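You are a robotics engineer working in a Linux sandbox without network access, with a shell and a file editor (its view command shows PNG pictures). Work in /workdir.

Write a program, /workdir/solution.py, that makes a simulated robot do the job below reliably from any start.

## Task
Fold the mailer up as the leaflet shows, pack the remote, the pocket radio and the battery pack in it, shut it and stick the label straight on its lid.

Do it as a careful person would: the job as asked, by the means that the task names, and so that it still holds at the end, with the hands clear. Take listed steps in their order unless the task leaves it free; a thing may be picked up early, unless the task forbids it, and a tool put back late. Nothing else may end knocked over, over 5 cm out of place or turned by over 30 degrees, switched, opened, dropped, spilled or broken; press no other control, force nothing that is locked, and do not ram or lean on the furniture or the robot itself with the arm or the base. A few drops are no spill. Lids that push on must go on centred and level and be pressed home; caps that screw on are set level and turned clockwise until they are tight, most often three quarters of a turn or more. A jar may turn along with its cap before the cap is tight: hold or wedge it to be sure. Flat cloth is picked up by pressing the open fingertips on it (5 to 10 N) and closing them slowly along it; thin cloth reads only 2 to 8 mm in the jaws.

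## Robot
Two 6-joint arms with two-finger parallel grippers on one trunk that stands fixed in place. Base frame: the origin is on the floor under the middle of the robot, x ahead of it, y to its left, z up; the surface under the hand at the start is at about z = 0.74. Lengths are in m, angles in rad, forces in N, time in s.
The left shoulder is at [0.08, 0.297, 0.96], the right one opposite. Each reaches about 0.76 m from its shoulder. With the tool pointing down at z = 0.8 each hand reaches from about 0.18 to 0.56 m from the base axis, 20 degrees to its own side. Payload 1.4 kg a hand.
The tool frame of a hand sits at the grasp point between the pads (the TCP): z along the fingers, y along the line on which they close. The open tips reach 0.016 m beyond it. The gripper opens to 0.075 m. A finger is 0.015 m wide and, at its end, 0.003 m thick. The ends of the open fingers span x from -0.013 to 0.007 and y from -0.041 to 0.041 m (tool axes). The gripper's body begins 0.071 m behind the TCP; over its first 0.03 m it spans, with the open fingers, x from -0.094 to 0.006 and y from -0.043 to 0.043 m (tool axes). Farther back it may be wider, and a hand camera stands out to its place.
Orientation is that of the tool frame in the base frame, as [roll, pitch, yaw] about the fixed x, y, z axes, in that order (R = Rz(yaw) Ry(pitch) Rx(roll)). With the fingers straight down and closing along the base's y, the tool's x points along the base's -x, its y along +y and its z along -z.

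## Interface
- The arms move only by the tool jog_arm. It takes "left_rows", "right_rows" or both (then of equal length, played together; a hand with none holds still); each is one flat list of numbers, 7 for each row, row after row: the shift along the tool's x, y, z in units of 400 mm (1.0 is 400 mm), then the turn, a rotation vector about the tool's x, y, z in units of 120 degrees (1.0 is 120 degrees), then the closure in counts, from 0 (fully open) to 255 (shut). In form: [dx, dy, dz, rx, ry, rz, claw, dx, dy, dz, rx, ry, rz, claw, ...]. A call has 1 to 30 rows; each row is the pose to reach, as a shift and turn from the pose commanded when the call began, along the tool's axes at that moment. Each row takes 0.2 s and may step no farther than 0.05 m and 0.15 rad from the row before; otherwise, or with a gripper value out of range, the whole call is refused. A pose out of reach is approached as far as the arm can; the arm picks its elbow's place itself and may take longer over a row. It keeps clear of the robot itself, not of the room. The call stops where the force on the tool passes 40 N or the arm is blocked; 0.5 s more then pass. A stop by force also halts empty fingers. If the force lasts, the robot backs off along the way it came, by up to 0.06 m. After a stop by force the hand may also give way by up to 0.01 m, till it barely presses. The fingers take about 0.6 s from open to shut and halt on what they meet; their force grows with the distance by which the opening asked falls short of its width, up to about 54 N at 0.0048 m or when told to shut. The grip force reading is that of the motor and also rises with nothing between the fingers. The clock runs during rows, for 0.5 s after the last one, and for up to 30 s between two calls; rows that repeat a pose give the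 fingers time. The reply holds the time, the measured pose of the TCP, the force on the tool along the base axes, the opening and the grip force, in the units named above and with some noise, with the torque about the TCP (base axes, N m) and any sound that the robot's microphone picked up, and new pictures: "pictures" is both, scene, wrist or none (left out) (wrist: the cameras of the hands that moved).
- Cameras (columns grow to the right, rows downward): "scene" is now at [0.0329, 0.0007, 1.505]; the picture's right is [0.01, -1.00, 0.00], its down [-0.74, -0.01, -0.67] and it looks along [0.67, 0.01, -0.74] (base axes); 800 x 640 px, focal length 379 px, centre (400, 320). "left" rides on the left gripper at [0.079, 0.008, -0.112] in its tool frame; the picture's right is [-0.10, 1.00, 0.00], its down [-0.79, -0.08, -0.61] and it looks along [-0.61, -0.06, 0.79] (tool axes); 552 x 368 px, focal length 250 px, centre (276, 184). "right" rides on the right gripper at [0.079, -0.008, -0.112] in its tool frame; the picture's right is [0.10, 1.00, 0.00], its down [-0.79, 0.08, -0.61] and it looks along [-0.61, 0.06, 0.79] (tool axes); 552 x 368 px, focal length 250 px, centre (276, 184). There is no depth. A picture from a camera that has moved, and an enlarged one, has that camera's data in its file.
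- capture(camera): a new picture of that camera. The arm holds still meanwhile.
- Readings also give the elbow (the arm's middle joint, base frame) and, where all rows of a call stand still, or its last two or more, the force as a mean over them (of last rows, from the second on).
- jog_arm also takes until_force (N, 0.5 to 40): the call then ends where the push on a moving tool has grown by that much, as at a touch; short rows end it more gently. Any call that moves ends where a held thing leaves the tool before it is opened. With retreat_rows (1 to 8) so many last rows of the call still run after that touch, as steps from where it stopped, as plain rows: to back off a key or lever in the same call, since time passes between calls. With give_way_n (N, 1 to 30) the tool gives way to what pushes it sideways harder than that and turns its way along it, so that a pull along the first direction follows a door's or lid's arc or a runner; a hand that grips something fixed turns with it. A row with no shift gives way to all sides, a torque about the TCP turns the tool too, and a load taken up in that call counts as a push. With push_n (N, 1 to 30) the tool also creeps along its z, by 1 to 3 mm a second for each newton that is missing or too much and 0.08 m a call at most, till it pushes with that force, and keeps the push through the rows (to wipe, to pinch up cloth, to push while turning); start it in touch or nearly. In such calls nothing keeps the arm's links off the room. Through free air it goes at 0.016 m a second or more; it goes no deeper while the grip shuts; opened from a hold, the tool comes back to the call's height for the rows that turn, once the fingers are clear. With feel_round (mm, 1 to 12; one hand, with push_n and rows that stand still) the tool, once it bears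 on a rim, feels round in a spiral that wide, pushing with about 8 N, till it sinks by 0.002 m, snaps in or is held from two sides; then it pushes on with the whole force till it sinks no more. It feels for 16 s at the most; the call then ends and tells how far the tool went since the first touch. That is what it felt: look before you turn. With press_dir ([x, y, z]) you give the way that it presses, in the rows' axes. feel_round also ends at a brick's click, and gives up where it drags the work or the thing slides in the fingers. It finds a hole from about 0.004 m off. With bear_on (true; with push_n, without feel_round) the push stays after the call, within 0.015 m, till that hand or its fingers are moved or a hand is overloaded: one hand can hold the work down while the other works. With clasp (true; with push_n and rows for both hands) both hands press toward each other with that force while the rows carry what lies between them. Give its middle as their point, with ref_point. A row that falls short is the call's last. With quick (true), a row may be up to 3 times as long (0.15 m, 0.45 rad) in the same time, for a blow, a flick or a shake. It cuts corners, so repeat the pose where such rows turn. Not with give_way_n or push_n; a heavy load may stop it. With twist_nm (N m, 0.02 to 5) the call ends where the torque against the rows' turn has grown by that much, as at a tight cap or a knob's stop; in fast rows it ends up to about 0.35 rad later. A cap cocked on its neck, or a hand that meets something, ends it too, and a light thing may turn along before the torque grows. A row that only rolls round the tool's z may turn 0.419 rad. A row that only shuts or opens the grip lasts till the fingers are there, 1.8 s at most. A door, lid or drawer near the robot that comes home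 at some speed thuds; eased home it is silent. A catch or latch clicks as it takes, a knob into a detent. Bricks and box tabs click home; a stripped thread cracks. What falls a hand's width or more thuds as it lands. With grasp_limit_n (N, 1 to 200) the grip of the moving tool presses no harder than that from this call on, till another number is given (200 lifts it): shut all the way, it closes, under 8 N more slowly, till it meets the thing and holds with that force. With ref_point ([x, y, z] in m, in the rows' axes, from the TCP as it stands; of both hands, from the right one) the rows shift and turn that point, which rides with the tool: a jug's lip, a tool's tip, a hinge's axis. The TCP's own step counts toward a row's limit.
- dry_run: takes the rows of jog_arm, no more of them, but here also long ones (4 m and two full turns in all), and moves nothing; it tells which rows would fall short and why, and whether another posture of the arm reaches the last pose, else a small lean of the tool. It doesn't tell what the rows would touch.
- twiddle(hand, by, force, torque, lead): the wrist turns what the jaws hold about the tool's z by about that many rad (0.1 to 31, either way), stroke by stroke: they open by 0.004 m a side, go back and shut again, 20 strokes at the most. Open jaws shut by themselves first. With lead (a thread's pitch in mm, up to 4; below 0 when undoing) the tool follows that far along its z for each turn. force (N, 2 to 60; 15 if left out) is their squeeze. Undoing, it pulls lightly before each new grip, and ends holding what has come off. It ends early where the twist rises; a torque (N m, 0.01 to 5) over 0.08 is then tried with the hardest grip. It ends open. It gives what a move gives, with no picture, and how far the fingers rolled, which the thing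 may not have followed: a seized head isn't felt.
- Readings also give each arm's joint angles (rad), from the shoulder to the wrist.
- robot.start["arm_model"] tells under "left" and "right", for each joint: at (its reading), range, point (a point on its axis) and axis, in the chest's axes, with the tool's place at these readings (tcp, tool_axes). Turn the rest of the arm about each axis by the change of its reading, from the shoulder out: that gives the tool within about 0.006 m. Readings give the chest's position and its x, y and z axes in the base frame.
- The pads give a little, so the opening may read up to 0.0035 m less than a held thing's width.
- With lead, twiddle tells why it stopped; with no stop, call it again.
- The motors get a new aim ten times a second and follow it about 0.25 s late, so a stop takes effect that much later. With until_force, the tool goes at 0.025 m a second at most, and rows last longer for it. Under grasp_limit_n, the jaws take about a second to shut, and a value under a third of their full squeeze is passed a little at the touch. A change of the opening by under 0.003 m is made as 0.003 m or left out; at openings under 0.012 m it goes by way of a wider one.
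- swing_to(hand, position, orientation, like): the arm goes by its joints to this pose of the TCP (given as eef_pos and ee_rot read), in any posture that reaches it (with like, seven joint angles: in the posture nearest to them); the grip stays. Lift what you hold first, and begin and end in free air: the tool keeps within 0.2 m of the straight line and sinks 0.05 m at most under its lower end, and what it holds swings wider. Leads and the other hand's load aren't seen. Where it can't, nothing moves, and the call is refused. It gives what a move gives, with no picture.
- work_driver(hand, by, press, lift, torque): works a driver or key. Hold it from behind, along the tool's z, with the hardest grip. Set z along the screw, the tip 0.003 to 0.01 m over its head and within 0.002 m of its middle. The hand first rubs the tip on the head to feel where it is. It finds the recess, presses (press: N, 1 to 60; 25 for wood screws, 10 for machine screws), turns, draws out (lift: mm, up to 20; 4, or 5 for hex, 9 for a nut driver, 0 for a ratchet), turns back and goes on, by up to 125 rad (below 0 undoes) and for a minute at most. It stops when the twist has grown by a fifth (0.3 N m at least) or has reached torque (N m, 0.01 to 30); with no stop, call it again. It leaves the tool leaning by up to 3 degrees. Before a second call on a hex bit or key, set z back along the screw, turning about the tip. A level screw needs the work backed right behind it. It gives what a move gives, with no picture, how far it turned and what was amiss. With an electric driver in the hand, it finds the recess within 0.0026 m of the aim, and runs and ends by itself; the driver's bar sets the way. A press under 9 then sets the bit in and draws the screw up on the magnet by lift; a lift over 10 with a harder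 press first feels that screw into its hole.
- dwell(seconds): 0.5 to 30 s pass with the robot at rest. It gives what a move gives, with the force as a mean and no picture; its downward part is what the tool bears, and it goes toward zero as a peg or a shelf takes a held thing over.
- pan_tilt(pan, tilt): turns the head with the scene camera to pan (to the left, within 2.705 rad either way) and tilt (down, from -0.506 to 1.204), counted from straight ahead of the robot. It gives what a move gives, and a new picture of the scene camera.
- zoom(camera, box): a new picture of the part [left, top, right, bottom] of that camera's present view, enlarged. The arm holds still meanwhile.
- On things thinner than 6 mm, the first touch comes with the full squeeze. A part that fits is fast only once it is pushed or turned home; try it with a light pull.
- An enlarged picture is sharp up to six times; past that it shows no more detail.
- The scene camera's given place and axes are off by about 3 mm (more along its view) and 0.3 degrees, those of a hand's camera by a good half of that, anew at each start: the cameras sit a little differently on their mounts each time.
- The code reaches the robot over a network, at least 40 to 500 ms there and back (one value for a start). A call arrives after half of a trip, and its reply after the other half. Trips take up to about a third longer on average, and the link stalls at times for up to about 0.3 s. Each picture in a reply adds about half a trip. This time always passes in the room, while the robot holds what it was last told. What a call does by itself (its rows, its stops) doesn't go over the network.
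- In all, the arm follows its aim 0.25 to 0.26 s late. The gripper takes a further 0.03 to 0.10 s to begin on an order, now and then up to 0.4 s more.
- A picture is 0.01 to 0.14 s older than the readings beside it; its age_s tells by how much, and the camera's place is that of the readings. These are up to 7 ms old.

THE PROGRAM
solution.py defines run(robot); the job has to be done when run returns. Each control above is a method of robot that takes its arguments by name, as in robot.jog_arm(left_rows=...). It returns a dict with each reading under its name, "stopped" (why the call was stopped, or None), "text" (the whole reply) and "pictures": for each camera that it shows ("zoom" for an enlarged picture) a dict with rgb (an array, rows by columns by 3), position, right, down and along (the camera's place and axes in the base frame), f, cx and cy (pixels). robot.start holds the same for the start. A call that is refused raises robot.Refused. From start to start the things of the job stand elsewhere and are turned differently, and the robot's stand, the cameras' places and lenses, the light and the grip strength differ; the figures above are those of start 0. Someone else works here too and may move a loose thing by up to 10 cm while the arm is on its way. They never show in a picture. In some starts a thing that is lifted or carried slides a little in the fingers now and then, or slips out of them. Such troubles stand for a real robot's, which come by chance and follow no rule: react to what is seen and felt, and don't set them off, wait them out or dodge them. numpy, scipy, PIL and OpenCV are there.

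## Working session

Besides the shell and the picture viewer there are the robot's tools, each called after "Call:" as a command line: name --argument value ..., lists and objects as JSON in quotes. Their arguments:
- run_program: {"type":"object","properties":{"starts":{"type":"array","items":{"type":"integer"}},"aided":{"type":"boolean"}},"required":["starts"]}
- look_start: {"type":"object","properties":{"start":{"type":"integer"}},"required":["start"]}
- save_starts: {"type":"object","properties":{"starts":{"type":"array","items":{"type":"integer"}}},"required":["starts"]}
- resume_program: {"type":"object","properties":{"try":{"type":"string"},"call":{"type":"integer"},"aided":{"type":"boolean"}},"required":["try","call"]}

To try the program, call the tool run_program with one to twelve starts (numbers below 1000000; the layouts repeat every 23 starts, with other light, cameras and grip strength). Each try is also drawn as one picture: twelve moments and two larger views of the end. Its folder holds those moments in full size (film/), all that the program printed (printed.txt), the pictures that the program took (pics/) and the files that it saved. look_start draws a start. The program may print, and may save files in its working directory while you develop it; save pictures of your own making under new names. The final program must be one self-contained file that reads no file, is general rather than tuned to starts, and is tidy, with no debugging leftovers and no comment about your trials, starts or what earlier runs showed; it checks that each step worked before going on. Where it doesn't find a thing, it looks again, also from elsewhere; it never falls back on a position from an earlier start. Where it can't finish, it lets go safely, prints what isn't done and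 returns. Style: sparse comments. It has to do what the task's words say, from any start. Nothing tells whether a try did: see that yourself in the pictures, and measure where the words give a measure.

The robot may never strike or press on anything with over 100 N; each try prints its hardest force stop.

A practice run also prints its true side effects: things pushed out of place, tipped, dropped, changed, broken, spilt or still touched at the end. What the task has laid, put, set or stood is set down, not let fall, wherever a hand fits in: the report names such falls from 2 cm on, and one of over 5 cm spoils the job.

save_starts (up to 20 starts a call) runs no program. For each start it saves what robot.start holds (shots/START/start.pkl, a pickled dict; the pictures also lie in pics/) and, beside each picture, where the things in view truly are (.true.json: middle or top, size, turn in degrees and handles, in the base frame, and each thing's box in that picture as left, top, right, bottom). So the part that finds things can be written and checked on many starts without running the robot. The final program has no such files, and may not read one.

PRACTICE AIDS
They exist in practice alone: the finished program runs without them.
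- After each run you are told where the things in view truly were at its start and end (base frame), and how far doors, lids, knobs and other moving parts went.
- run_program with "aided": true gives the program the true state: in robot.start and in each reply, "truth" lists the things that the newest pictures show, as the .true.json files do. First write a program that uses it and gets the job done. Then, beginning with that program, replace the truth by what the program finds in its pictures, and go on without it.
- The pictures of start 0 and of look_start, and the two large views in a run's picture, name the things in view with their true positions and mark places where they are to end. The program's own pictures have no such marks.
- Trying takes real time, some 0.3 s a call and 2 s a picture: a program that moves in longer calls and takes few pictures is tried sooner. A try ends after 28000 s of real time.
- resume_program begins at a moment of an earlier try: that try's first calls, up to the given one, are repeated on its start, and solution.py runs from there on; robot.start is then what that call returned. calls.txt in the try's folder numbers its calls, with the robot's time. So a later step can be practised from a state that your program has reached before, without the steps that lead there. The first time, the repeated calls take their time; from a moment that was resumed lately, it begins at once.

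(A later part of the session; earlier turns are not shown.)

```bash
cd /workdir && cat src/d_see.py src/d_track.py
```

```text
# ---------------------------------------------------------------- seeing
SIZES = {'remote': vec(0.135, 0.04, 0.016), 'radio': vec(0.092, 0.054, 0.018), 'battery pack': vec(0.048, 0.046, 0.016), 'label': vec(0.076, 0.114, 0)}


def tints(view):
    """Brownness, log brightness, and a brownness that blurs evenly across edges."""
    if not hasattr(view, 'tints'):
        im = cv2.GaussianBlur(view.rgb.astype(np.float32), (0, 0), 0.8)
        total = im.sum(2) + 20
        warm = im[..., 0] - im[..., 2]
        view.tints = warm / total, np.log(total), warm / np.percentile(total[::4, ::4], 85)
    return view.tints


def table_tint(views):
    """Brownness and brightness of the table, the bluest thing in these pictures."""
    brown, light = (np.array([tints(v)[k][::4, ::4] for v in views]) for k in (0, 1))
    blue = brown < np.percentile(brown, 15)
    blue = brown < np.median(brown[blue]) + 0.03
    return np.median(brown[blue]), np.median(light[blue])


def looks_like(view, name):
    """For each pixel, from -1 to 1, how much it has the colour of this thing."""
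    def above(value, level, width):
        return np.clip((value - level) / width, -1, 1)
    brown, light, _ = tints(view)
    r, g, b = cv2.split(cv2.GaussianBlur(view.rgb.astype(np.float32), (0, 0), 0.8))
    red, green = (r - g) / np.exp(light), (g - np.maximum(r, b)) / np.exp(light)
    brown, light = brown - view.table[0], light - view.table[1]
    grey = np.minimum(above(brown, 0.042, 0.015), -above(brown, 0.18, 0.03))
    pale = np.minimum(grey, above(light, 0.35, 0.12))
    if name == 'table':
        return -np.maximum(above(brown, 0.05, 0.015), above(light, 0.5, 0.1))
    if name == 'card':
        return np.minimum(above(brown, 0.165, 0.04), -above(red, 0.2, 0.03))
    if name == 'label':
        return pale
    own = {'remote': np.minimum(np.minimum(grey, -above(light, -0.15, 0.12)), -above(green, 0.04, 0.02)),
           'radio': above(red, 0.17, 0.04), 'battery pack': above(green, 0.04, 0.025)}[name]
    return np.maximum(own, np.minimum(pale, 0.2))


def fill_hull(image, view, points, value):
    points = points[apply(inv(view.T), points)[:, 2] > 0.015]
    if len(points) > 2:
        cv2.fillConvexPoly(image, cv2.convexHull(np.round(4 * view.project(points).clip(-7000, 7000)).astype(np.int32)), value, shift=2)


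def robot_mask(view, arms, grow=5):
    """Where the arms and hands lie in a picture."""
    mask = np.zeros((view.h, view.w), np.uint8)
    ball = np.array([unit(p) for p in np.array(np.meshgrid(*[[-1, 0, 1]] * 3)).reshape(3, -1).T if p.any()])
    for arm in arms:
        T = arm.now
        joints = apply(arm.stand(arm.error), arm.chain.frames(arm.q + arm.error[6:])[1])
        hulls = [apply(T, h) for h in hand_hulls(arm.gap)]
        if np.linalg.norm(view.T[:3, 3] - apply(T, arm.camera[:3, 3])) < 0.03:
            hulls = hulls[:5]
        else:
            hulls += [np.vstack([joints[i] + r * ball, joints[j] + r * ball])
                      for i, j, r in ((1, 2, 0.055), (2, 3, 0.06), (3, 4, 0.055), (4, 5, 0.055))]
        for hull in hulls:
            fill_hull(mask, view, hull, 1)
    return cv2.dilate(mask, np.ones((2 * grow + 1,) * 2, np.uint8)).astype(np.float32)


def flat_outline():
    P, N = (np.vstack([r[i][r[2]] for r in RIMS.values()]) for i in (0, 1))
    keep = ~np.any([inside(p[3], (P + 0.006 * N)[:, :2]) for p in PANELS.values()], 0) & (abs(P[:, 0]) < 0.238)
    P, N = list(P[keep]), list(N[keep])
    for sx in (-1, 1):
        for y in (-0.053, -0.010, 0.0, 0.010, 0.053):
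            P, N = P + [vec(sx * 0.2386, y, 0)], N + [vec(sx, 0, 0)]
    return np.array(P), np.array(N)


FLAT = flat_outline()


def edge_search(view, image, uv, n, reach, mask):
    """Strongest fall of `image` along each normal: its offset and its strength."""
    s = np.arange(-reach, reach + 0.1, 0.5)
    U = uv[:, None] + n[:, None] * s[:, None]
    g = view.sample(image, U - n[:, None]) - view.sample(image, U + n[:, None])
    g *= (view.sample(mask, U) < 0.01) & (U > 3).all(-1) & (U < [view.w - 4, view.h - 4]).all(-1)
    g *= (view.sample(mask, uv[:, None]) < 0.01) & (uv > 3).all(1)[:, None] & (uv < [view.w - 4, view.h - 4]).all(1)[:, None]
    best = g.max(1)
    w = np.maximum(g - 0.5 * best[:, None], 0) * (abs(s - s[g.argmax(1)][:, None]) < 2.1) + 1e-9
    return (w * s).sum(1) / w.sum(1), best


def image_normals(view, P, along, out, T=None):
    uv = view.project(P, T)
    t = view.project(P + 0.001 * along, T) - uv
    n = np.c_[t[:, 1], -t[:, 0]] / (np.linalg.norm(t, axis=1)[:, None] + 1e-9)
    return uv, n * np.where(((view.project(P + 0.001 * out, T) - uv) * n).sum(1) < 0, -1, 1)[:, None]


def camera_from_blank(view, B, mask, reaches, doubt):
    """The camera's pose that fits the flat blank's outline; also its covariance and the share that fits."""
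    P, N = apply(B, FLAT[0] + [0, 0, CARD]), FLAT[1] @ B[:3, :3].T
    T = view.T
    for reach in reaches:
        E = P - np.outer(((T[:3, 3] - P) * N).sum(1) > 0, UP * CARD / 4)
        uv, n = image_normals(view, E, np.cross(UP, N), N, T)
        offset, strength = edge_search(view, tints(view)[2], uv, n, reach, mask)
        ok = (strength > 0.03) & (apply(inv(T), E)[:, 2] > 0.03)
        if ok.sum() < 30:
            return T, np.eye(6), 0.0
        E, goal, n = E[ok], (uv + n * offset[:, None])[ok], n[ok]

        def misfit(x):
            moved = T @ pose(rot(x[:3]), x[3:6])
            D = inv(view.T) @ moved
            return np.r_[((view.project(E, moved) - goal) * n).sum(1) + x[6],
                         rotvec(D[:3, :3]) / doubt[0], D[:3, 3] / doubt[1], x[6] / 0.15]
        fit = least_squares(misfit, np.zeros(7), loss='cauchy', f_scale=max(0.7, reach / 6), max_nfev=15)
        T = T @ pose(rot(fit.x[:3]), fit.x[3:6])
    return T, np.linalg.inv(fit.jac.T @ fit.jac)[:6, :6], np.mean(abs(fit.fun[:-7]) < 1.2)


class Plan:
    """A picture resampled on a level plane; rows run along the base's x, columns along its y."""

    def __init__(self, view, z, step, low=(0, -0.85), high=(0.95, 0.85)):
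        self.view, self.z, self.step, self.low = view, z, step, vec(*low)
        x, y = np.meshgrid(*[np.arange(a, b, step) for a, b in zip(low, high)], indexing='ij')
        P = np.stack([x, y, np.full_like(x, z)], -1)
        self.uv = np.where(apply(inv(view.T), P)[..., 2:] > 0.02, view.project(P), -9).clip(-9, 9999).astype(np.float32)

    def of(self, image):
        return cv2.remap(image.astype(np.float32), self.uv[..., 0], self.uv[..., 1], cv2.INTER_LINEAR)

    def place(self, cells):
        return np.asarray(cells)[..., ::-1] * self.step + self.low

    def cells(self, P):
        return (self.view.on_plane(self.view.project(P), self.z)[..., :2] - self.low)[..., ::-1] / self.step

    def match(self, score, outlines, yaws, ring):
        """Where and how turned a shape fits best, and how well (1 at best)."""
        half = int((np.linalg.norm(np.vstack(outlines), axis=1).max() + ring) / self.step) + 2
        score = cv2.copyMakeBorder(score, half, half, half, half, cv2.BORDER_CONSTANT, value=0)
        best = (-1, None)
        for yaw in yaws:
            shape = np.zeros((2 * half + 1,) * 2, np.uint8)
            for outline in outlines:
                cv2.fillPoly(shape, [np.round((outline @ rot([0, 0, yaw])[:2, :2].T)[:, ::-1] / self.step + half).astype(np.int32)], 1)
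            template = (2.0 * shape - cv2.dilate(shape, self.disc(2 * ring))).astype(np.float32)
            _, value, _, cell = cv2.minMaxLoc(cv2.matchTemplate(score, template, cv2.TM_CCORR))
            best = max(best, (value / abs(template).sum(), flat_pose(*self.place(cell), yaw)), key=lambda b: b[0])
        return best

    def disc(self, size):
        return cv2.getStructuringElement(cv2.MORPH_ELLIPSE, (int(size / self.step) // 2 * 2 + 1,) * 2)


def flat_pose(x, y, yaw):
    return pose(rot([0, 0, yaw]), (x, y, TABLE))


def yaw_of(T):
    return np.arctan2(T[1, 0], T[0, 0])


def find_blank(view, mask):
    """Rough pose of the flat blank, by matching its shape with the brown in the picture."""
    plan = Plan(view, TABLE, 0.004)
    fit, B = plan.match(plan.of(looks_like(view, 'card') * (1 - mask)), [p[3] for p in PANELS.values()], rad(np.arange(0, 360, 3)), 0.016)
    return B if fit > 0.4 else None


def find_table(view, mask):
    """The lowest and the highest x and y of the table top."""
    plan = Plan(view, TABLE, 0.003)
    blue = cv2.morphologyEx((plan.of(looks_like(view, 'table') * (1 - mask)) > 0).astype(np.uint8), cv2.MORPH_OPEN, plan.disc(0.02))
    blue[:round(0.2 / plan.step)] = 0
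    rows, columns = (np.flatnonzero(blue.sum(k) * plan.step > 0.15) for k in (1, 0))
    return plan.place([columns[0], rows[0]]), plan.place([columns[-1], rows[-1]])


def find_leaflet(view):
    """A block that covers the leaflet, which stands at the back of the table."""
    plan = Plan(view, TABLE, 0.003, low=(0.62, -0.5), high=(1, 0.5))
    white = (plan.of(looks_like(view, 'label')) > 0).astype(np.uint8)
    outlines = cv2.findContours(cv2.morphologyEx(white, cv2.MORPH_OPEN, plan.disc(0.012)), cv2.RETR_EXTERNAL, cv2.CHAIN_APPROX_SIMPLE)[0]
    hull = plan.place(cv2.convexHull(max(outlines, key=cv2.contourArea))[:, 0]) if outlines else np.zeros((1, 2))
    if np.ptp(hull[:, 1]) < 0.25:
        return None
    a, b = min(zip(hull, np.roll(hull, 1, 0)), key=lambda e: e[0][0] + e[1][0] - 5 * min(abs(e[0][1] - e[1][1]), 0.2))
    T = flat_pose(*(a + b) / 2, wrap(np.arctan2(*(b - a)[::-1]) - np.pi / 2, np.pi))
    across = apply(inv(T), np.c_[hull, hull[:, 0]])[:, 1]
    return T @ pose(p=(0.1, (across.max() + across.min()) / 2, 0.15)), vec(0.1, np.ptp(across) / 2, 0.15)


def climb(score, x, steps, halvings):
    """Pattern search for the highest score."""
    best, moves = score(x), np.vstack([np.diag(steps), -np.diag(steps)])
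    for _ in range(halvings):
        for _ in range(12):
            values = [score(x + m) for m in moves]
            if max(values) <= best:
                break
            best, x = max(values), x + moves[np.argmax(values)]
        moves = moves / 2
    return x


def block_corners(size):
    return np.array([(x / 2, y / 2, z) for z in (1, 0) for x, y in ((-1, -1), (1, -1), (1, 1), (-1, 1))]) * size


def find_thing(view, mask, name, low, high, shun=(), z=TABLE):
    """Pose of the middle of the thing's underside, or None; it is sought between low and high, off the blocks to shun."""
    size = SIZES[name]
    points, evidence = block_corners(size), looks_like(view, name)
    for T, half in shun:
        fill_hull(evidence, view, apply(T, block_corners(2 * half) - half[2] * UP), -1)

    def resampled(step, low, high):
        plan = Plan(view, z + size[2] / 2, step, low, high)
        seen = plan.of(1 - mask)
        return plan, cv2.morphologyEx(plan.of(np.where(mask, -1, evidence)), cv2.MORPH_CLOSE, plan.disc(0.011)) * seen, seen

    def placed(x):
        return shifted(flat_pose(*x), (z - TABLE) * UP)

    def outline(x):
        shape = np.zeros(score.shape, np.uint8)
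        return cv2.fillConvexPoly(shape, cv2.convexHull(np.round(16 * plan.cells(apply(placed(x), points))).astype(np.int32)), 1, shift=4)

    def covered(x):
        shape = outline(x)
        return cv2.mean(score, shape)[0] * cv2.countNonZero(shape)
    plan, score, _ = resampled(0.002, low, high)
    T = plan.match(score, [points[:4, :2]], rad(np.arange(0, 180, 6)), 0.012)[1]
    plan, score, seen = resampled(0.0005, T[:2, 3] - 0.09, T[:2, 3] + 0.09)
    score = cv2.GaussianBlur(score, (0, 0), 4)
    x = climb(covered, np.r_[T[:2, 3], yaw_of(T)], (0.002, 0.002, 0.04), 4)
    shape = outline(x)
    ring = cv2.dilate(shape, plan.disc(0.024)) - shape
    within, around = (cv2.mean(score, m)[0] / (cv2.mean(seen, m)[0] + 0.01) for m in (shape, ring))
    return placed(x) if cv2.mean(seen, shape)[0] > 0.35 and within > 0.35 and around < -0.3 else None


def find_fingertips(arm, views):
    """Where the open fingertips show in a hand camera, from pictures with different backgrounds."""
    bright = np.percentile([v.rgb.astype(np.float32).sum(2) for v in views], 75, axis=0).astype(np.float32)
    found = []
    for s in (-1, 1):
        point = vec(0.006, s * (arm.gap / 2 + 0.001), 0.0145)
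        grid = np.stack(np.meshgrid(np.arange(-12, 12, 0.2), np.arange(-9, 12, 0.2)), -1) + views[0].project(point, arm.mount)
        patch = views[0].sample(bright, grid)
        dark = patch < (np.percentile(patch[-15:], 10) + np.median(patch[:10])) / 2
        _, labels = cv2.connectedComponents(dark.astype(np.uint8))
        finger = labels == np.bincount(labels[-1][dark[-1]], minlength=1).argmax()
        top = np.argmax(finger.sum(1) >= 8)
        if 0 < top < 90:
            found.append((point, vec(grid[top:top + 5][finger[top:top + 5], 0].mean(), grid[top, 0, 1])))
    return [(point, (uv - views[0].c) / views[0].f) for point, uv in found]


# ---------------------------------------------------------------- following the mailer's folds
FOLDS = list(PANELS)[1:]
FLUTED = 0.06
RIM_POINTS, RIM_NORMALS, RIM_IS_CUT = (np.concatenate([r[i] for r in RIMS.values()]) for i in range(3))
RIM_PANEL = np.concatenate([[k] * len(r[0]) for k, r in enumerate(RIMS.values())])
PLATES = [np.array([(*p, z) for p in panel[3] for z in (0, CARD)]) for panel in PANELS.values()]


def hangs_on(name, fold):
    return name is not None and (name == fold or hangs_on(PANELS[name][0], fold))


CARRIES = np.array([[hangs_on(name, fold) for fold in FOLDS] for name in PANELS])
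LEVER = np.array([np.linalg.norm(np.cross(RIM_POINTS[CARRIES[RIM_PANEL, k]] - PANELS[n][1], PANELS[n][2]), axis=1).max() for k, n in enumerate(FOLDS)])


class Tracker:
    """Fits the mailer to one picture, by its outline and by the flutes that show in its cut edges.

    A state is the mailer's x, y and yaw, followed by the angle of each fold in rad."""

    def __init__(self, view, mask, middle):
        self.view, self.mask = view, mask
        self.scale = view.f / np.linalg.norm(middle - view.T[:3, 3])
        self.colour = looks_like(view, 'card')
        self.card = self.colour * (1 - mask)
        light = cv2.GaussianBlur(tints(view)[1], (0, 0), 0.0003 * self.scale)
        a, b = (cv2.Sobel(light, cv2.CV_32F, *d) * self.scale / 8000 for d in ((1, 0), (0, 1)))
        aa, bb, ab = (cv2.GaussianBlur(m, (0, 0), 0.0013 * self.scale) for m in (a * a, b * b, a * b))
        self.flutes = np.sqrt(np.maximum((aa + bb) / 2 - np.hypot((aa - bb) / 2, ab), 0)) * (cv2.blur(self.colour, (5, 5)) > -0.3)

    def frames(self, x):
        return np.array(list(panel_frames(flat_pose(*x[:3]), dict(zip(FOLDS, np.degrees(x[3:])))).values()))

    def shape(self, F):
        shape = np.zeros(self.card.shape, np.uint8)
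        for T, plate in zip(F, PLATES):
            cv2.fillConvexPoly(shape, cv2.convexHull(np.round(8 * self.view.project(apply(T, plate))).astype(np.int32)), 1, shift=3)
        return shape

    def rims(self, F):
        """Middles of the rims, their outward normals and the panels' normals."""
        R = F[RIM_PANEL, :3, :3]
        return np.einsum('nij,nj->ni', R, RIM_POINTS + CARD / 2 * UP) + F[RIM_PANEL, :3, 3], np.einsum('nij,nj->ni', R, RIM_NORMALS), R[:, :, 2]

    def in_view(self, uv):
        return (self.view.sample(self.mask, uv[:, None])[:, 0] < 0.01) & (uv > 4).all(1) & (uv < [self.view.w - 5, self.view.h - 5]).all(1)

    def open_cuts(self, F, P, N):
        """Which rim points lie on cut edges that face the camera and are not hidden."""
        eye = self.view.T[:3, 3]
        rays = P - eye
        rays /= np.linalg.norm(rays, axis=1)[:, None]
        index = np.flatnonzero(RIM_IS_CUT & ((N * rays).sum(1) < -0.45) & self.in_view(self.view.project(P)))
        for k, (T, panel) in enumerate(zip(F, PANELS.values())):
            start, along = (P[index] - T[:3, 3]) @ T[:3, :3], rays[index] @ T[:3, :3]
            back = (start[:, 2] - CARD / 2) / (along[:, 2] + 1e-9)
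            hit = start[:, :2] - back[:, None] * along[:, :2]
            index = index[~((back > 0.003) & (RIM_PANEL[index] != k) & (hit > panel[3].min(0)).all(1) & (hit < panel[3].max(0)).all(1))]
        return index

    def score(self, x):
        """How well a state fits, in square millimetres of the picture."""
        F = self.frames(x)
        shape = self.shape(F)
        P, N, _ = self.rims(F)
        uv = self.view.project(P[self.open_cuts(F, P, N)])
        flutes = (np.minimum(self.view.sample(self.flutes, uv[:, None]) / FLUTED, 1) - 0.4).sum() if len(uv) else 0
        return cv2.mean(self.card, shape)[0] * cv2.countNonZero(shape) * (1000 / self.scale) ** 2 + 50 * flutes

    def locate(self, x, reach, turns):
        """Shift and turn the whole mailer to where its outline fits best."""
        k = 0.003 * self.scale
        pad, best = int(reach / 0.003), (-np.inf, x)
        card = cv2.copyMakeBorder(cv2.resize(self.card, None, fx=1 / k, fy=1 / k, interpolation=cv2.INTER_AREA), *[pad] * 4, cv2.BORDER_CONSTANT, value=0)
        distance = np.hypot(*np.mgrid[-pad:pad + 1, -pad:pad + 1])
        middle = self.view.project(vec(*x[:2], TABLE + 0.03))
        for turn in turns:
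            y = x + np.r_[0, 0, turn, 0 * x[3:]]
            shape = cv2.resize(self.shape(self.frames(y)).astype(np.float32), None, fx=1 / k, fy=1 / k, interpolation=cv2.INTER_AREA)
            _, value, _, cell = cv2.minMaxLoc(cv2.matchTemplate(card, shape, cv2.TM_CCORR) - 4 * distance - 100 * abs(turn))
            y[:2] = self.view.on_plane(middle + k * (np.array(cell) - pad), TABLE + 0.03)[:2]
            best = max(best, (value, y), key=lambda b: b[0])
        return best[1]

    def scan(self, x, prior, spread):
        """Try each fold in turn over the angles that it may have."""
        for k in np.flatnonzero(spread[3:] * LEVER > 0.003) + 3:
            step = 0.004 / LEVER[k - 3]
            count = min(int(3 * spread[k] / step), 20)
            tries = np.repeat([x], 2 * count + 2, 0)
            tries[1:, k] = prior[k] + np.linspace(-3, 3, 2 * count + 1) * spread[k]
            x = max(tries, key=lambda y: self.score(y) - 25 * ((y[k] - prior[k]) / spread[k]) ** 2)
        return x

    def measure(self, x, reach):
        """For rim points: how far the picture's edge lies off (mm), whether one was found, and how they move with the state."""
        view, F = self.view, self.frames(x)
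        P, N, U = self.rims(F)
        shape, along, rays = self.shape(F), np.cross(U, N), P - view.T[:3, 3]
        across = np.cross(along, rays)
        across /= np.linalg.norm(across, axis=1)[:, None]
        uv, n = image_normals(view, P, along, across)
        half = CARD / 2 * np.where(RIM_IS_CUT, abs((across * U).sum(1)), 0.8)[:, None] * self.scale
        steps = np.arange(-reach, reach + 1e-6, 0.0004) * self.scale
        found = []
        for s in (-1, 1):
            beyond, within = (view.sample(shape, (uv + s * n * (half + d * self.scale))[:, None])[:, 0] for d in (0.0015, -0.0015))
            i = np.flatnonzero((beyond == 0) & (within == 1) & self.in_view(uv))
            if len(i):
                offset, strength = edge_search(view, self.colour, (uv + s * n * half)[i], s * n[i], reach * self.scale, self.mask)
                found.append((i, s * offset, strength > 0.7))
        i = self.open_cuts(F, P, N)
        if len(i):
            profile = view.sample(self.flutes, uv[i, None] + n[i, None] * steps[:, None]) * (1 - 0.3 * (steps / steps[-1]) ** 2)
            peak = profile.argmax(1)
            found.append((i, steps[peak], (profile.max(1) > 0.6 * FLUTED) & (peak > 0) & (peak < len(steps) - 1)))
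        i, offset, seen = (np.concatenate(part) for part in zip(*found)) if found else (np.zeros(0, int),) * 3
        pivots, axes = (np.array([T[:3] @ np.r_[PANELS[name][k], k == 1] for T, name in zip(F[1:], FOLDS)]) for k in (1, 2))
        turning = np.einsum('nkj,nj->nk', np.cross(axes, P[i, None] - pivots), across[i]) * CARRIES[RIM_PANEL[i]]
        J = np.c_[across[i, :2], np.cross(P[i] - F[0, :3, 3], across[i])[:, 2], turning]
        return 1000 * offset / self.scale, seen.astype(bool), 1000 * J

    def refine(self, x, prior, spread, reaches):
        """The fitted state, its uncertainty, and the share of the edges in view that fit it."""
        for reach in reaches:
            offset, seen, J = self.measure(x, reach)
            step = np.zeros(len(x))
            for _ in range(4):
                weight = seen / (1 + ((offset - J @ step) / (350 * reach)) ** 2) / 4
                H = J.T * weight @ J + np.diag(spread ** -2.0)
                step = np.linalg.solve(H, J.T @ (weight * offset) + (prior - x) / spread ** 2)
            x = x + step
        return x, np.sqrt(np.diag(np.linalg.inv(H))), np.sum(seen & (abs(offset - J @ step) < 1.6)) / (len(seen) + 10)

    def fit(self, prior, spread, reach=0.03, turns=(0, -0.05, 0.05)):
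        """The best of several tries, from different first guesses."""
        def guesses():
            located = self.locate(prior, reach, turns)
            yield located
            yield prior
            yield self.locate(self.scan(located, prior, spread), reach, turns)
            for d in ((0.01, 0), (-0.01, 0), (0, 0.01), (0, -0.01)):
                yield located + np.r_[d, 0 * prior[2:]]
        best = (-np.inf,)
        for k, x in enumerate(guesses()):
            for reaches in ((0.008, 0.006, 0.004), (0.005, 0.004, 0.003, 0.003)):
                x, doubt, share = self.refine(self.scan(x, prior, spread), prior, spread, reaches)
            best = max(best, (self.score(x) - 25 * np.sum(((x - prior) / spread) ** 2), x, doubt, share), key=lambda b: b[0])
            if best[3] > (0.88, 0.82, 0.75)[min(k, 2)]:
                break
        return best[1:]
```

```bash
cd /workdir && cat src/e_survey.py src/f_plan.py src/f_slide.py
```

```text
# ---------------------------------------------------------------- getting ready
FEEDER = vec(0.12, 0.118, 0.075)


def rest_pose(arm):
    return tool_at(vec(0.2, arm.side * (0.47 if arm.side > 0 else 0.42), 0.98), -UP, vec(-1, -0.8 * arm.side, 0))


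def corners(B, angles):
    F = panel_frames(B, angles)
    return np.vstack([apply(F[n], np.c_[p[3], np.zeros(len(p[3]))]) for n, p in PANELS.items()])


def azimuth_from(arm, point):
    d = point - arm.chain.point[0]
    return np.degrees(np.arctan2(d[1], d[0]))


class Job:
    def __init__(self, robot):
        self.bot = Robot(robot)
        self.left, self.right = self.bot.arms
        self.B, self.angles, self.locked, self.holder = None, dict.fromkeys(FOLDS, 0.0), set(), None
        self.things, self.places, self.stations = {}, {}, {}

    def at(self, x, y, z):
        """A point given in mm in the mailer's frame."""
        return apply(self.B, vec(x, y, z) / 1000)

    def way(self, *d):
        """A vector given along the mailer's axes."""
        return self.B[:3, :3] @ vec(*d)

    def on(self, panel, x, y, z, **angles):
        """Where a point of the flat blank is now, or at the given angles; in mm in the mailer's frame."""
        return apply(panel_frames(np.eye(4), {**self.angles, **angles})[panel], vec(x, y, z) / 1000) * 1000

    def normal(self, panel, **angles):
        return panel_frames(self.B, {**self.angles, **angles})[panel][:3, 2]

    def half_width(self, s):
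        return 105 if self.angles.get('outer' + 'LR'[s > 0], 0) > 30 else 238

    def tool(self, tip, azimuth, tilt, roll=0.0):
        """Tool pose in the mailer's frame; at roll 0 the camera trails under the hand, at 90 it is on its left."""
        T = tool_at(vec(*tip) / 1000, heading(azimuth, tilt), heading(azimuth, tilt - 90))
        return self.B @ T @ pose(rot([0, 0, rad(roll)]))

    def tip_of(self, arm):
        return apply(inv(self.B), arm.tip) * 1000

    def park(self, *arms):
        self.bot.travel({a: rest_pose(a) for a in arms or self.bot.arms})

    def survey(self):
        """Find the blank, and level the head camera on it."""
        bot = self.bot
        self.park()
        for target in (vec(0.44, 0, TABLE), vec(0.44, 0.25, TABLE), vec(0.44, -0.25, TABLE)):
            view = bot.turn_head(target)
            view.table = bot.table = table_tint([view])
            B = find_blank(view, robot_mask(view, bot.arms))
            if B is None:
                continue
            view = bot.overview(corners(B, {}))
            mask = robot_mask(view, bot.arms, 15)
            T, _, share = camera_from_blank(view, B, mask, (40, 25, 15, 8, 4, 3), (0.1, 0.1))
            if share > 0.6:
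                seen = view.T @ inv(T) @ B
                self.B = flat_pose(*view.on_plane(view.project(seen[:3, 3]), TABLE)[:2], yaw_of(seen))
                bot.head_fix = self.B @ inv(seen)
                print('blank', self.B[:3, 3], np.degrees(yaw_of(self.B)), 'fix', seen[:3, 3] - self.B[:3, 3], np.degrees(rotvec(bot.head_fix[:3, :3])), share)
                return
        raise Trouble('the flat mailer was not found')

    def sight(self, arm, view, reaches, doubt):
        T, cov, share = camera_from_blank(view, self.B, robot_mask(view, self.bot.arms, 8), reaches, doubt)
        if share > 0.75:
            cov = cov + np.diag([0.002 ** 2] * 3 + [0.0005 ** 2] * 3)
            return arm.q, T, np.linalg.cholesky(np.linalg.inv(cov)).T

    def learn_arm(self, arm):
        """Look at the blank from several postures and fit the arm's errors."""
        bot, views, arm.sights = self.bot, [], []
        middle = apply(self.B, [0, 0.05, 0]) * 0.5 + vec(0.4, 0, TABLE) * 0.5
        for dx, dy, z, tilt, swing, roll in ((-0.04, 0.10, 0.95, 0, 0, 0), (0.02, 0.02, 0.90, 15, 15, 50), (0.03, -0.06, 0.87, 30, 0, 85),
                                             (-0.08, -0.04, 0.85, 10, -25, 30), (-0.09, 0.08, 0.86, 10, -30, -40),
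                                             (0.0, 0.05, 0.85, 25, 10, -85), (0.06, 0.11, 0.88, 20, -20, -45), (-0.02, 0.0, 0.92, 12, 20, 0)):
            tip = vec(middle[0] + dx, middle[1] + arm.side * dy, z)
            azimuth = azimuth_from(arm, tip)
            reach = np.linalg.norm((tip - arm.chain.point[0])[:2])
            out = heading(azimuth, 90)
            along = rot(out * rad(swing * arm.side)) @ heading(azimuth, max(tilt, 250 * (reach - 0.44)))
            T = tool_at(tip, along, -out) @ pose(rot([0, 0, rad(roll * arm.side)]))
            T = arm.true(arm.joints_for(T, arm.chain.at, 0.08)[0])
            view = bot.hand_view(arm, bot.travel({arm: (T, OPEN)}, pictures='wrist'))
            views.append(view)
            sight = self.sight(arm, view, (36, 28, 20, 12, 8, 5, 3) if len(arm.sights) < 2 else (12, 8, 5, 3), (0.2, 0.03))
            if sight:
                arm.sights.append(sight)
                arm.calibrate()
        arm.fingertips, arm.table = find_fingertips(arm, views), table_tint(views)
        misfit = arm.calibrate()
        print(arm.hand, len(arm.sights), len(arm.fingertips), 'rms', misfit.std(), 'base', arm.error[:6] * 1e3, np.degrees(arm.error[6:]), 'cam', (inv(arm.mount) @ arm.camera)[:3, 3] * 1e3)
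        if len(arm.sights) < 4:
            raise Trouble(f'the {arm.hand} hand camera did not see the mailer')

    def measure_room(self):
        """The table's edges, the wall at its right end, and the leaflet."""
        view = self.bot.overview()
        self.low, self.high = find_table(view, robot_mask(view, self.bot.arms))
        self.things['wall'] = pose(p=(0.5, self.low[1] - 1.01, 1)), vec(1, 1, 1)
        self.things['leaflet'] = find_leaflet(view) or (pose(p=(1.78, 0, 1)), vec(1, 1, 1))

    def get_ready(self):
        self.survey()
        self.measure_room()
        for name in ('label', *PACKING):
            self.search(name)
        for arm in self.bot.arms:
            B = self.B
            self.learn_arm(arm)
            self.park(arm)
            self.look()
            if not near_to(B, self.B, 0.004, 1.2):
                raise Trouble('the mailer has moved')
            self.B = B

    def note(self, name, F):
        """Keep a thing's place, and the block that the hands must avoid."""
        if name == 'label':
            F = F @ pose(rot([0, 0, np.pi * (F[0, 1] < 0)]))
            self.things['feeder'] = F @ pose(p=(0, 0.027, -FEEDER[2] / 2)), FEEDER / 2
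        else:
            self.things[name] = F @ pose(p=SIZES[name] * UP / 2), SIZES[name] / 2
        self.places[name] = F
        return F

    def spot(self, view, name, near=None, z=None):
        """Find a thing in a picture: anywhere on the table, or near a place."""
        low, high = self.low, np.minimum(self.high, [0.85, 1])
        if near is not None:
            low, high = np.maximum(low, near[:2] - 0.17), np.minimum(high, near[:2] + 0.17)
        shun = [self.things[n] for n in ('leaflet', 'feeder')[:1 + (name != 'label')] if n in self.things and self.things[n][1][0] < 0.5]
        z = z or TABLE + FEEDER[2] * (name == 'label')
        return find_thing(view, robot_mask(view, self.bot.arms, 6), name, low, high, shun, z)

    def free_view(self):
        for arm in self.bot.arms:
            if arm is not self.holder and apart(arm.now, rest_pose(arm))[0] > 0.05:
                go(self, arm, rest_pose(arm))

    def search(self, name):
        """Look for a thing from above; failing that with the hands away, and then by a hand camera."""
        bot, arm = self.bot, self.right if name == 'label' else self.left
        middle = vec(0.48, 0.3 * arm.side, TABLE)

        def views():
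            half = middle + block_corners(vec(0.5, 0.7, 0))
            yield bot.overview(half, 0)
            self.free_view()
            yield bot.overview(half, 0)
            yield bot.overview()
            for dy in (0, 0.15, -0.15):
                go(self, arm, tool_at(middle + vec(-0.1, dy, 0.22), heading(0, 50), UP), OPEN)
                yield bot.hand_view(arm)
        for view in views():
            F = self.spot(view, name)
            audit_thing(self, view, name, F)
            if F is not None:
                return self.note(name, F)
        raise Trouble(f'the {name} was not found')

    def look(self, **expected):
        """Fit the mailer anew. The folds named have just been worked on and should be near the angles given."""
        bot = self.bot
        doubts = {n: 6 if abs(a) > 8 or n in ('lid', 'wingL', 'wingR') else 2 for n, a in self.angles.items()}
        doubts.update({n: 0.5 for n in self.locked})
        doubts.update({n: max(14, abs(a - self.angles[n]) / 3) for n, a in expected.items()})
        self.angles.update(expected)
        prior = np.r_[self.B[:2, 3], yaw_of(self.B), rad([self.angles[n] for n in FOLDS])]
        spread = np.r_[0.02, 0.02, 0.1, rad([doubts[n] for n in FOLDS])]
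        for attempt, (margin, reach, turns) in enumerate(((0.1, 0.03, 1), (0.15, 0.06, 5), (0.45, 0.13, 12))):
            if attempt:
                self.free_view()
                spread = spread * np.r_[2, 2, 2, [1.4] * len(FOLDS)]
            view = bot.overview(corners(self.B, self.angles), margin)
            x, doubt, share = Tracker(view, robot_mask(view, bot.arms, 4), self.at(0, 0, 40)).fit(prior, spread, reach, 0.05 * np.arange(-turns, turns + 1))
            doubt = dict(zip(['x', 'y', 'yaw'] + FOLDS, doubt))
            clear = max(doubt['x'], doubt['y']) < 0.0015 and all(doubt[n] < rad(4) for n in expected if n[:3] not in ('top', 'inn'))
            audit(self, view, prior, spread, x, expected, share, clear, attempt)
            if share > (0.72, 0.65, 0.55)[attempt] and (clear or attempt):
                self.B, self.angles = flat_pose(*x[:3]), dict(zip(FOLDS, np.degrees(x[3:])))
                return
        raise Trouble('the mailer is not seen as it should be')


# ---------------------------------------------------------------- finding room for the hands
def other(job, arm):
    return job.right if arm is job.left else job.left


def blocks(job, angles=None, skip=()):
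    return FIXED + [block for name, block in job.things.items() if name not in skip] + panel_blocks(job.B, {**job.angles, **(angles or {})}, skip)


def choose(job, arm, stroke, ranges, states=None, gap=0.0, avoid=None, name='', skip=(), least=-0.03):
    """The arguments of `stroke`, out of all in `ranges`, whose poses are in reach and have most room.

    The first value of each range is the one liked best. `states` gives the panels' angles at each pose."""
    index = np.array(list(np.ndindex(*map(len, ranges))))
    options = [[r[i] for r, i in zip(ranges, row)] for row in index]
    q, miss = arm.joints_for(np.array([stroke(*o) for o in options]), arm.chain.at)
    slack = arm.slack(q).min(1)
    ok = np.flatnonzero((miss.max(1) < 0.001) & (slack > 0.03))
    if not len(ok):
        raise Trouble(f'the {arm.hand} arm cannot reach {name}')
    balls = arm.balls(q[ok], gap)
    room = np.min([(gap_to_blocks(balls[:, k], blocks(job, state, skip)) - ROOM).min(1)
                   for k, state in enumerate(states or [None] * q.shape[1])], 0)
    if avoid is not None:
        room = np.minimum(room, [gap_to_balls(b, avoid).min() - 0.012 for b in balls])
    score = np.minimum(room, 0) * 3 + np.minimum(room, 0.012) + 0.02 * np.minimum(slack[ok], 0.3) - 0.0007 * index[ok].sum(1)
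    best = score.argmax()
    explain(job, name, arm, options[ok[best]], room[best], slack[ok[best]], balls[best], states, skip, avoid)
    if room[best] < least:
        raise Trouble(f'the {arm.hand} hand has no room at {name}')
    return options[ok[best]], balls[best]


def go(job, arm, T, claw=None, **options):
    """Take a hand to a pose by a way that is clear of everything."""
    goal, miss = arm.joints_for(T, arm.chain.at)
    job.bot.note_miss(arm, miss, -1)
    claw = arm.claw if claw is None else claw
    near, beside = blocks(job), other(job, arm)
    beside = beside.balls(beside.q, beside.gap)
    gaps = [gap_for(arm.claw), gap_for(claw)]

    def clearance(balls):
        return np.minimum(gap_to_blocks(balls, near), gap_to_balls(balls, beside))
    ends = np.array([arm.aim_q, goal])
    at_ends = [arm.balls(q, g) for q, g in zip(ends, gaps)]
    at_ends = [(b[:, :3], clearance(b)) for b in at_ends]

    def judge(vias):
        route = np.concatenate([np.broadcast_to(ends[0], (len(vias), 1, 6)), vias, np.broadcast_to(goal, (len(vias), 1, 6))], 1)
        Q = np.concatenate([np.linspace(route[:, k], route[:, k + 1], n, axis=1)[:, 1:] for k, n in enumerate((8, 17, 8))], 1)
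        lack = 0
        for part, gap in [(slice(0, 16), gaps[0]), (slice(7, None), gaps[1])] if gaps[0] != gaps[1] else [(slice(None), gaps[0])]:
            balls = arm.balls(Q[:, part], gap)
            P = balls[..., :3]
            wanted = np.minimum(0.022, np.minimum(*[c - 0.002 + 0.15 * np.linalg.norm(P - p, axis=-1) for p, c in at_ends]))
            stride = np.linalg.norm(np.gradient(P, axis=1), axis=-1)
            lack = np.maximum(lack, (wanted + np.maximum(stride / 2 - 0.012, 0) - clearance(balls)).max((1, 2)))
        return lack, abs(np.diff(route, axis=1)).max(2).sum(1)
    raised = [arm.joints_for(np.array([shifted(arm.true(q), h * UP) for q in ends]), ends, 0.1)[0] for h in (0.03, 0.06, 0.1, 0.16)]
    vias = np.array([np.linspace(*ends, 6)[[1, 4]]] + raised + [[a[0], b[1]] for a in raised for b in raised])
    dice = np.random.default_rng(0)
    for spread in (0.3, 0.2, 0.3, 0.12, 0.2, 0.08, 0.05, 0):
        lack, length = judge(vias)
        order = np.argsort(lack + 0.002 * length)
        if lack[order[0]] < 0.002 or not spread:
            break
        best = vias[order[:4]]
        vias = np.concatenate([best, np.repeat(best, 20, 0) + dice.normal(0, spread, (80, 2, 6)) * [0.6, 0.6, 0.8, 1, 1, 1]])
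        vias = np.clip(vias, arm.chain.range[:, 0] + 0.05, arm.chain.range[:, 1] - 0.05)
    if lack[order[0]] > 0.003:
        print('  go', arm.hand, 'lack %.0f' % (lack[order[0]] * 1e3), 'ends', [round(c.min() * 1e3) for _, c in at_ends])
    if lack[order[0]] > 0.02:
        raise Trouble(f'the {arm.hand} hand found no clear way')
    a, b = vias[order[0]]
    reply = job.bot.glide({arm: [(a, arm.claw), ((a + b) / 2, claw), (b, claw), (goal, claw)]}, **options)
    if apart(arm.now, T)[0] > 0.025:
        raise Trouble(f'the {arm.hand} hand did not arrive')
    return reply


def go_laden(job, arm, T, load, **options):
    """The same with a thing in the fingers, given as balls in the tool frame."""
    arm.load = load
    try:
        return go(job, arm, T, **options)
    finally:
        arm.load = load[:0]


def go_both(job, goals):
    """Take the hands to their (pose, claw), the one first whose goal is free."""
    def room(arm):
        T, claw = goals[arm]
        beside = other(job, arm)
        return gap_to_balls(arm.balls(arm.joints_for(T, arm.chain.at)[0], gap_for(claw)), beside.balls(beside.q, beside.gap)).min()
    order = sorted(goals, key=room, reverse=True)
    if room(order[0]) < 0.01:
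        go(job, other(job, order[0]), rest_pose(other(job, order[0])))
    for arm in order:
        go(job, arm, *goals[arm])


# ---------------------------------------------------------------- laying the blank straight
def station(job, y):
    """The mailer's pose square before the robot."""
    return flat_pose(max(0.39, job.low[0] + 0.145), y, -np.pi / 2)


def outline_gap(B, obstacles, points=FLAT[0][::4]):
    """For points on the blank's outline, the gap to the nearest obstacle."""
    P = apply(B, points) + 0.004 * UP
    return gap_to_blocks(np.c_[P, np.zeros(len(P))], obstacles)


def work_place(job):
    """Where the blank is folded: as far left as the feeder asks."""
    return next((B for B in (station(job, y) for y in np.arange(0.0, 0.2, 0.01)) if outline_gap(B, [job.things['feeder']]).min() > 0.045), station(job, 0.2))


def slide_route(job, goal):
    """Poses of the blank from here to the goal that keep clear of what must stay in place."""
    obstacles = FIXED[1:] + [job.things[n] for n in ('feeder', 'leaflet', 'wall')]
    turn = wrap(yaw_of(goal) - yaw_of(job.B))
    n = int(max(abs(turn) / rad(8), apart(job.B, goal)[0] / 0.03)) + 2
    straight, yaws = np.linspace(job.B[:2, 3], goal[:2, 3], n + 1), yaw_of(job.B) + np.linspace(0, turn, n + 1)

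    def poses(x):
        return [flat_pose(*p, yaw) for p, yaw in zip(straight + np.pad(x.reshape(-1, 2), ((1, 1), (0, 0))), yaws)]

    def misfit(x):
        lack = [np.linalg.norm(np.maximum(0.025 - outline_gap(B, obstacles), 0)) for B in poses(x)[1:-1]]
        return np.r_[lack, 0.5 * np.diff(np.pad(x.reshape(-1, 2), ((1, 1), (0, 0))), axis=0).ravel()]
    return poses(least_squares(misfit, np.zeros(2 * n - 2), max_nfev=15).x)


def pointing(arm, tip):
    """A pose that points down at the tip, leaning as the arm's reach asks."""
    azimuth, reach = azimuth_from(arm, tip), np.linalg.norm((tip - arm.chain.point[0])[:2])
    tilt = max(0.0, 250 * (reach - 0.43))
    return tool_at(tip, heading(azimuth, tilt), heading(azimuth, tilt - 90))


def inner_points(angles):
    """Points well inside the blank's outline, on the panels that lie flat."""
    grid = np.stack(np.meshgrid(np.arange(-0.22, 0.23, 0.02), np.arange(-0.1, 0.3, 0.02)), -1).reshape(-1, 2)
    grid = grid[np.any([inside(PANELS[name][3], grid) for name, T in panel_frames(np.eye(4), angles).items() if T[2, 2] > cos(8)], 0)]
    grid = np.c_[grid, np.zeros(len(grid))]
    return grid[np.linalg.norm(grid[:, None] - FLAT[0], axis=2).min(1) > 0.024]


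def slide_grips(job, route):
    """Two points of the blank by which the hands can take it farthest along the route, and how far."""
    grid = inner_points(job.angles)
    P = np.array([apply(B, grid) for B in route])
    free = gap_to_blocks(np.concatenate([P + 0.07 * UP, np.full(P.shape[:2] + (1,), 0.075)], 2), [job.things['feeder']]) > 0
    reach = [np.linalg.norm((P - a.chain.point[0])[..., :2], axis=2) for a in job.bot.arms]
    good = [free & (r < 0.52) & (P[..., 0] > max(0.29, job.low[0] + 0.025)) & (a.side * P[..., 1] > -0.06) for a, r in zip(job.bot.arms, reach)]
    steps = np.cumprod(good[0][:, :, None] & good[1][:, None] & (P[:, :, None, 1] - P[:, None, :, 1] > 0.17), 0).sum(0)
    span = np.minimum(np.linalg.norm(grid[:, None] - grid, axis=2), 0.34)
    i, j = np.unravel_index(np.argmax(steps + 10 * span - 10 * (reach[0].max(0)[:, None] + reach[1].max(0)).clip(0.86)), steps.shape)
    if steps[i, j] < 2:
        raise Trouble('the hands cannot slide the mailer')
    return dict(zip(job.bot.arms, grid[[i, j]] + CARD * UP)), route[:steps[i, j]]


def slide_blank(job, goal):
    """Both hands press lightly on the blank and take it to the goal, stroke by stroke."""
    bot = job.bot

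    def press(arm, tip, force, along=vec(0, 0, 0)):
        return arm.pressing(pointing(arm, tip), force * (0.5 * along - UP))
    for _ in range(12):
        if near_to(job.B, goal, 0.012, 3.5):
            return
        grips, route = slide_grips(job, slide_route(job, goal)[:7])
        print('slide', {a.hand: g for a, g in grips.items()}, len(route), route[-1][:2, 3], np.degrees(yaw_of(route[-1])))
        ways = {a: np.array([apply(B, g) for B in route]) for a, g in grips.items()}
        # The card creeps under the fingertips, so they go a little farther than it is to.
        ways = {a: np.vstack([P, P[-1] + (P[-1] - P[-2]) * min(1, 0.006 / (np.linalg.norm(P[-1] - P[-2]) + 1e-6))]) for a, P in ways.items()}
        go_both(job, {a: (pointing(a, P[0] + 0.025 * UP), SHUT) for a, P in ways.items()})
        bot.move({a: [press(a, P[0] + 0.005 * UP, 0), press(a, P[0], 6)] for a, P in ways.items()}, speed=0.08)
        for a in ways: say(job, a, 'down')
        bot.move({a: [press(a, p, 6, d / (np.linalg.norm(d) + 0.001)) for p, d in zip(P, np.diff(P, axis=0, prepend=[2 * P[0] - P[1]]))]
                  for a, P in ways.items()}, speed=0.08)
        for a in ways: say(job, a, f'slid lag {(ways[a][-1] - a.tip) * 1e3}')
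        bot.move({a: [press(a, a.tip, 1), pointing(a, a.tip + 0.03 * UP)] for a in ways})
        job.B = blend(job.B, route[-1], 0.9)
        job.look()
    raise Trouble('the mailer could not be laid straight')
```

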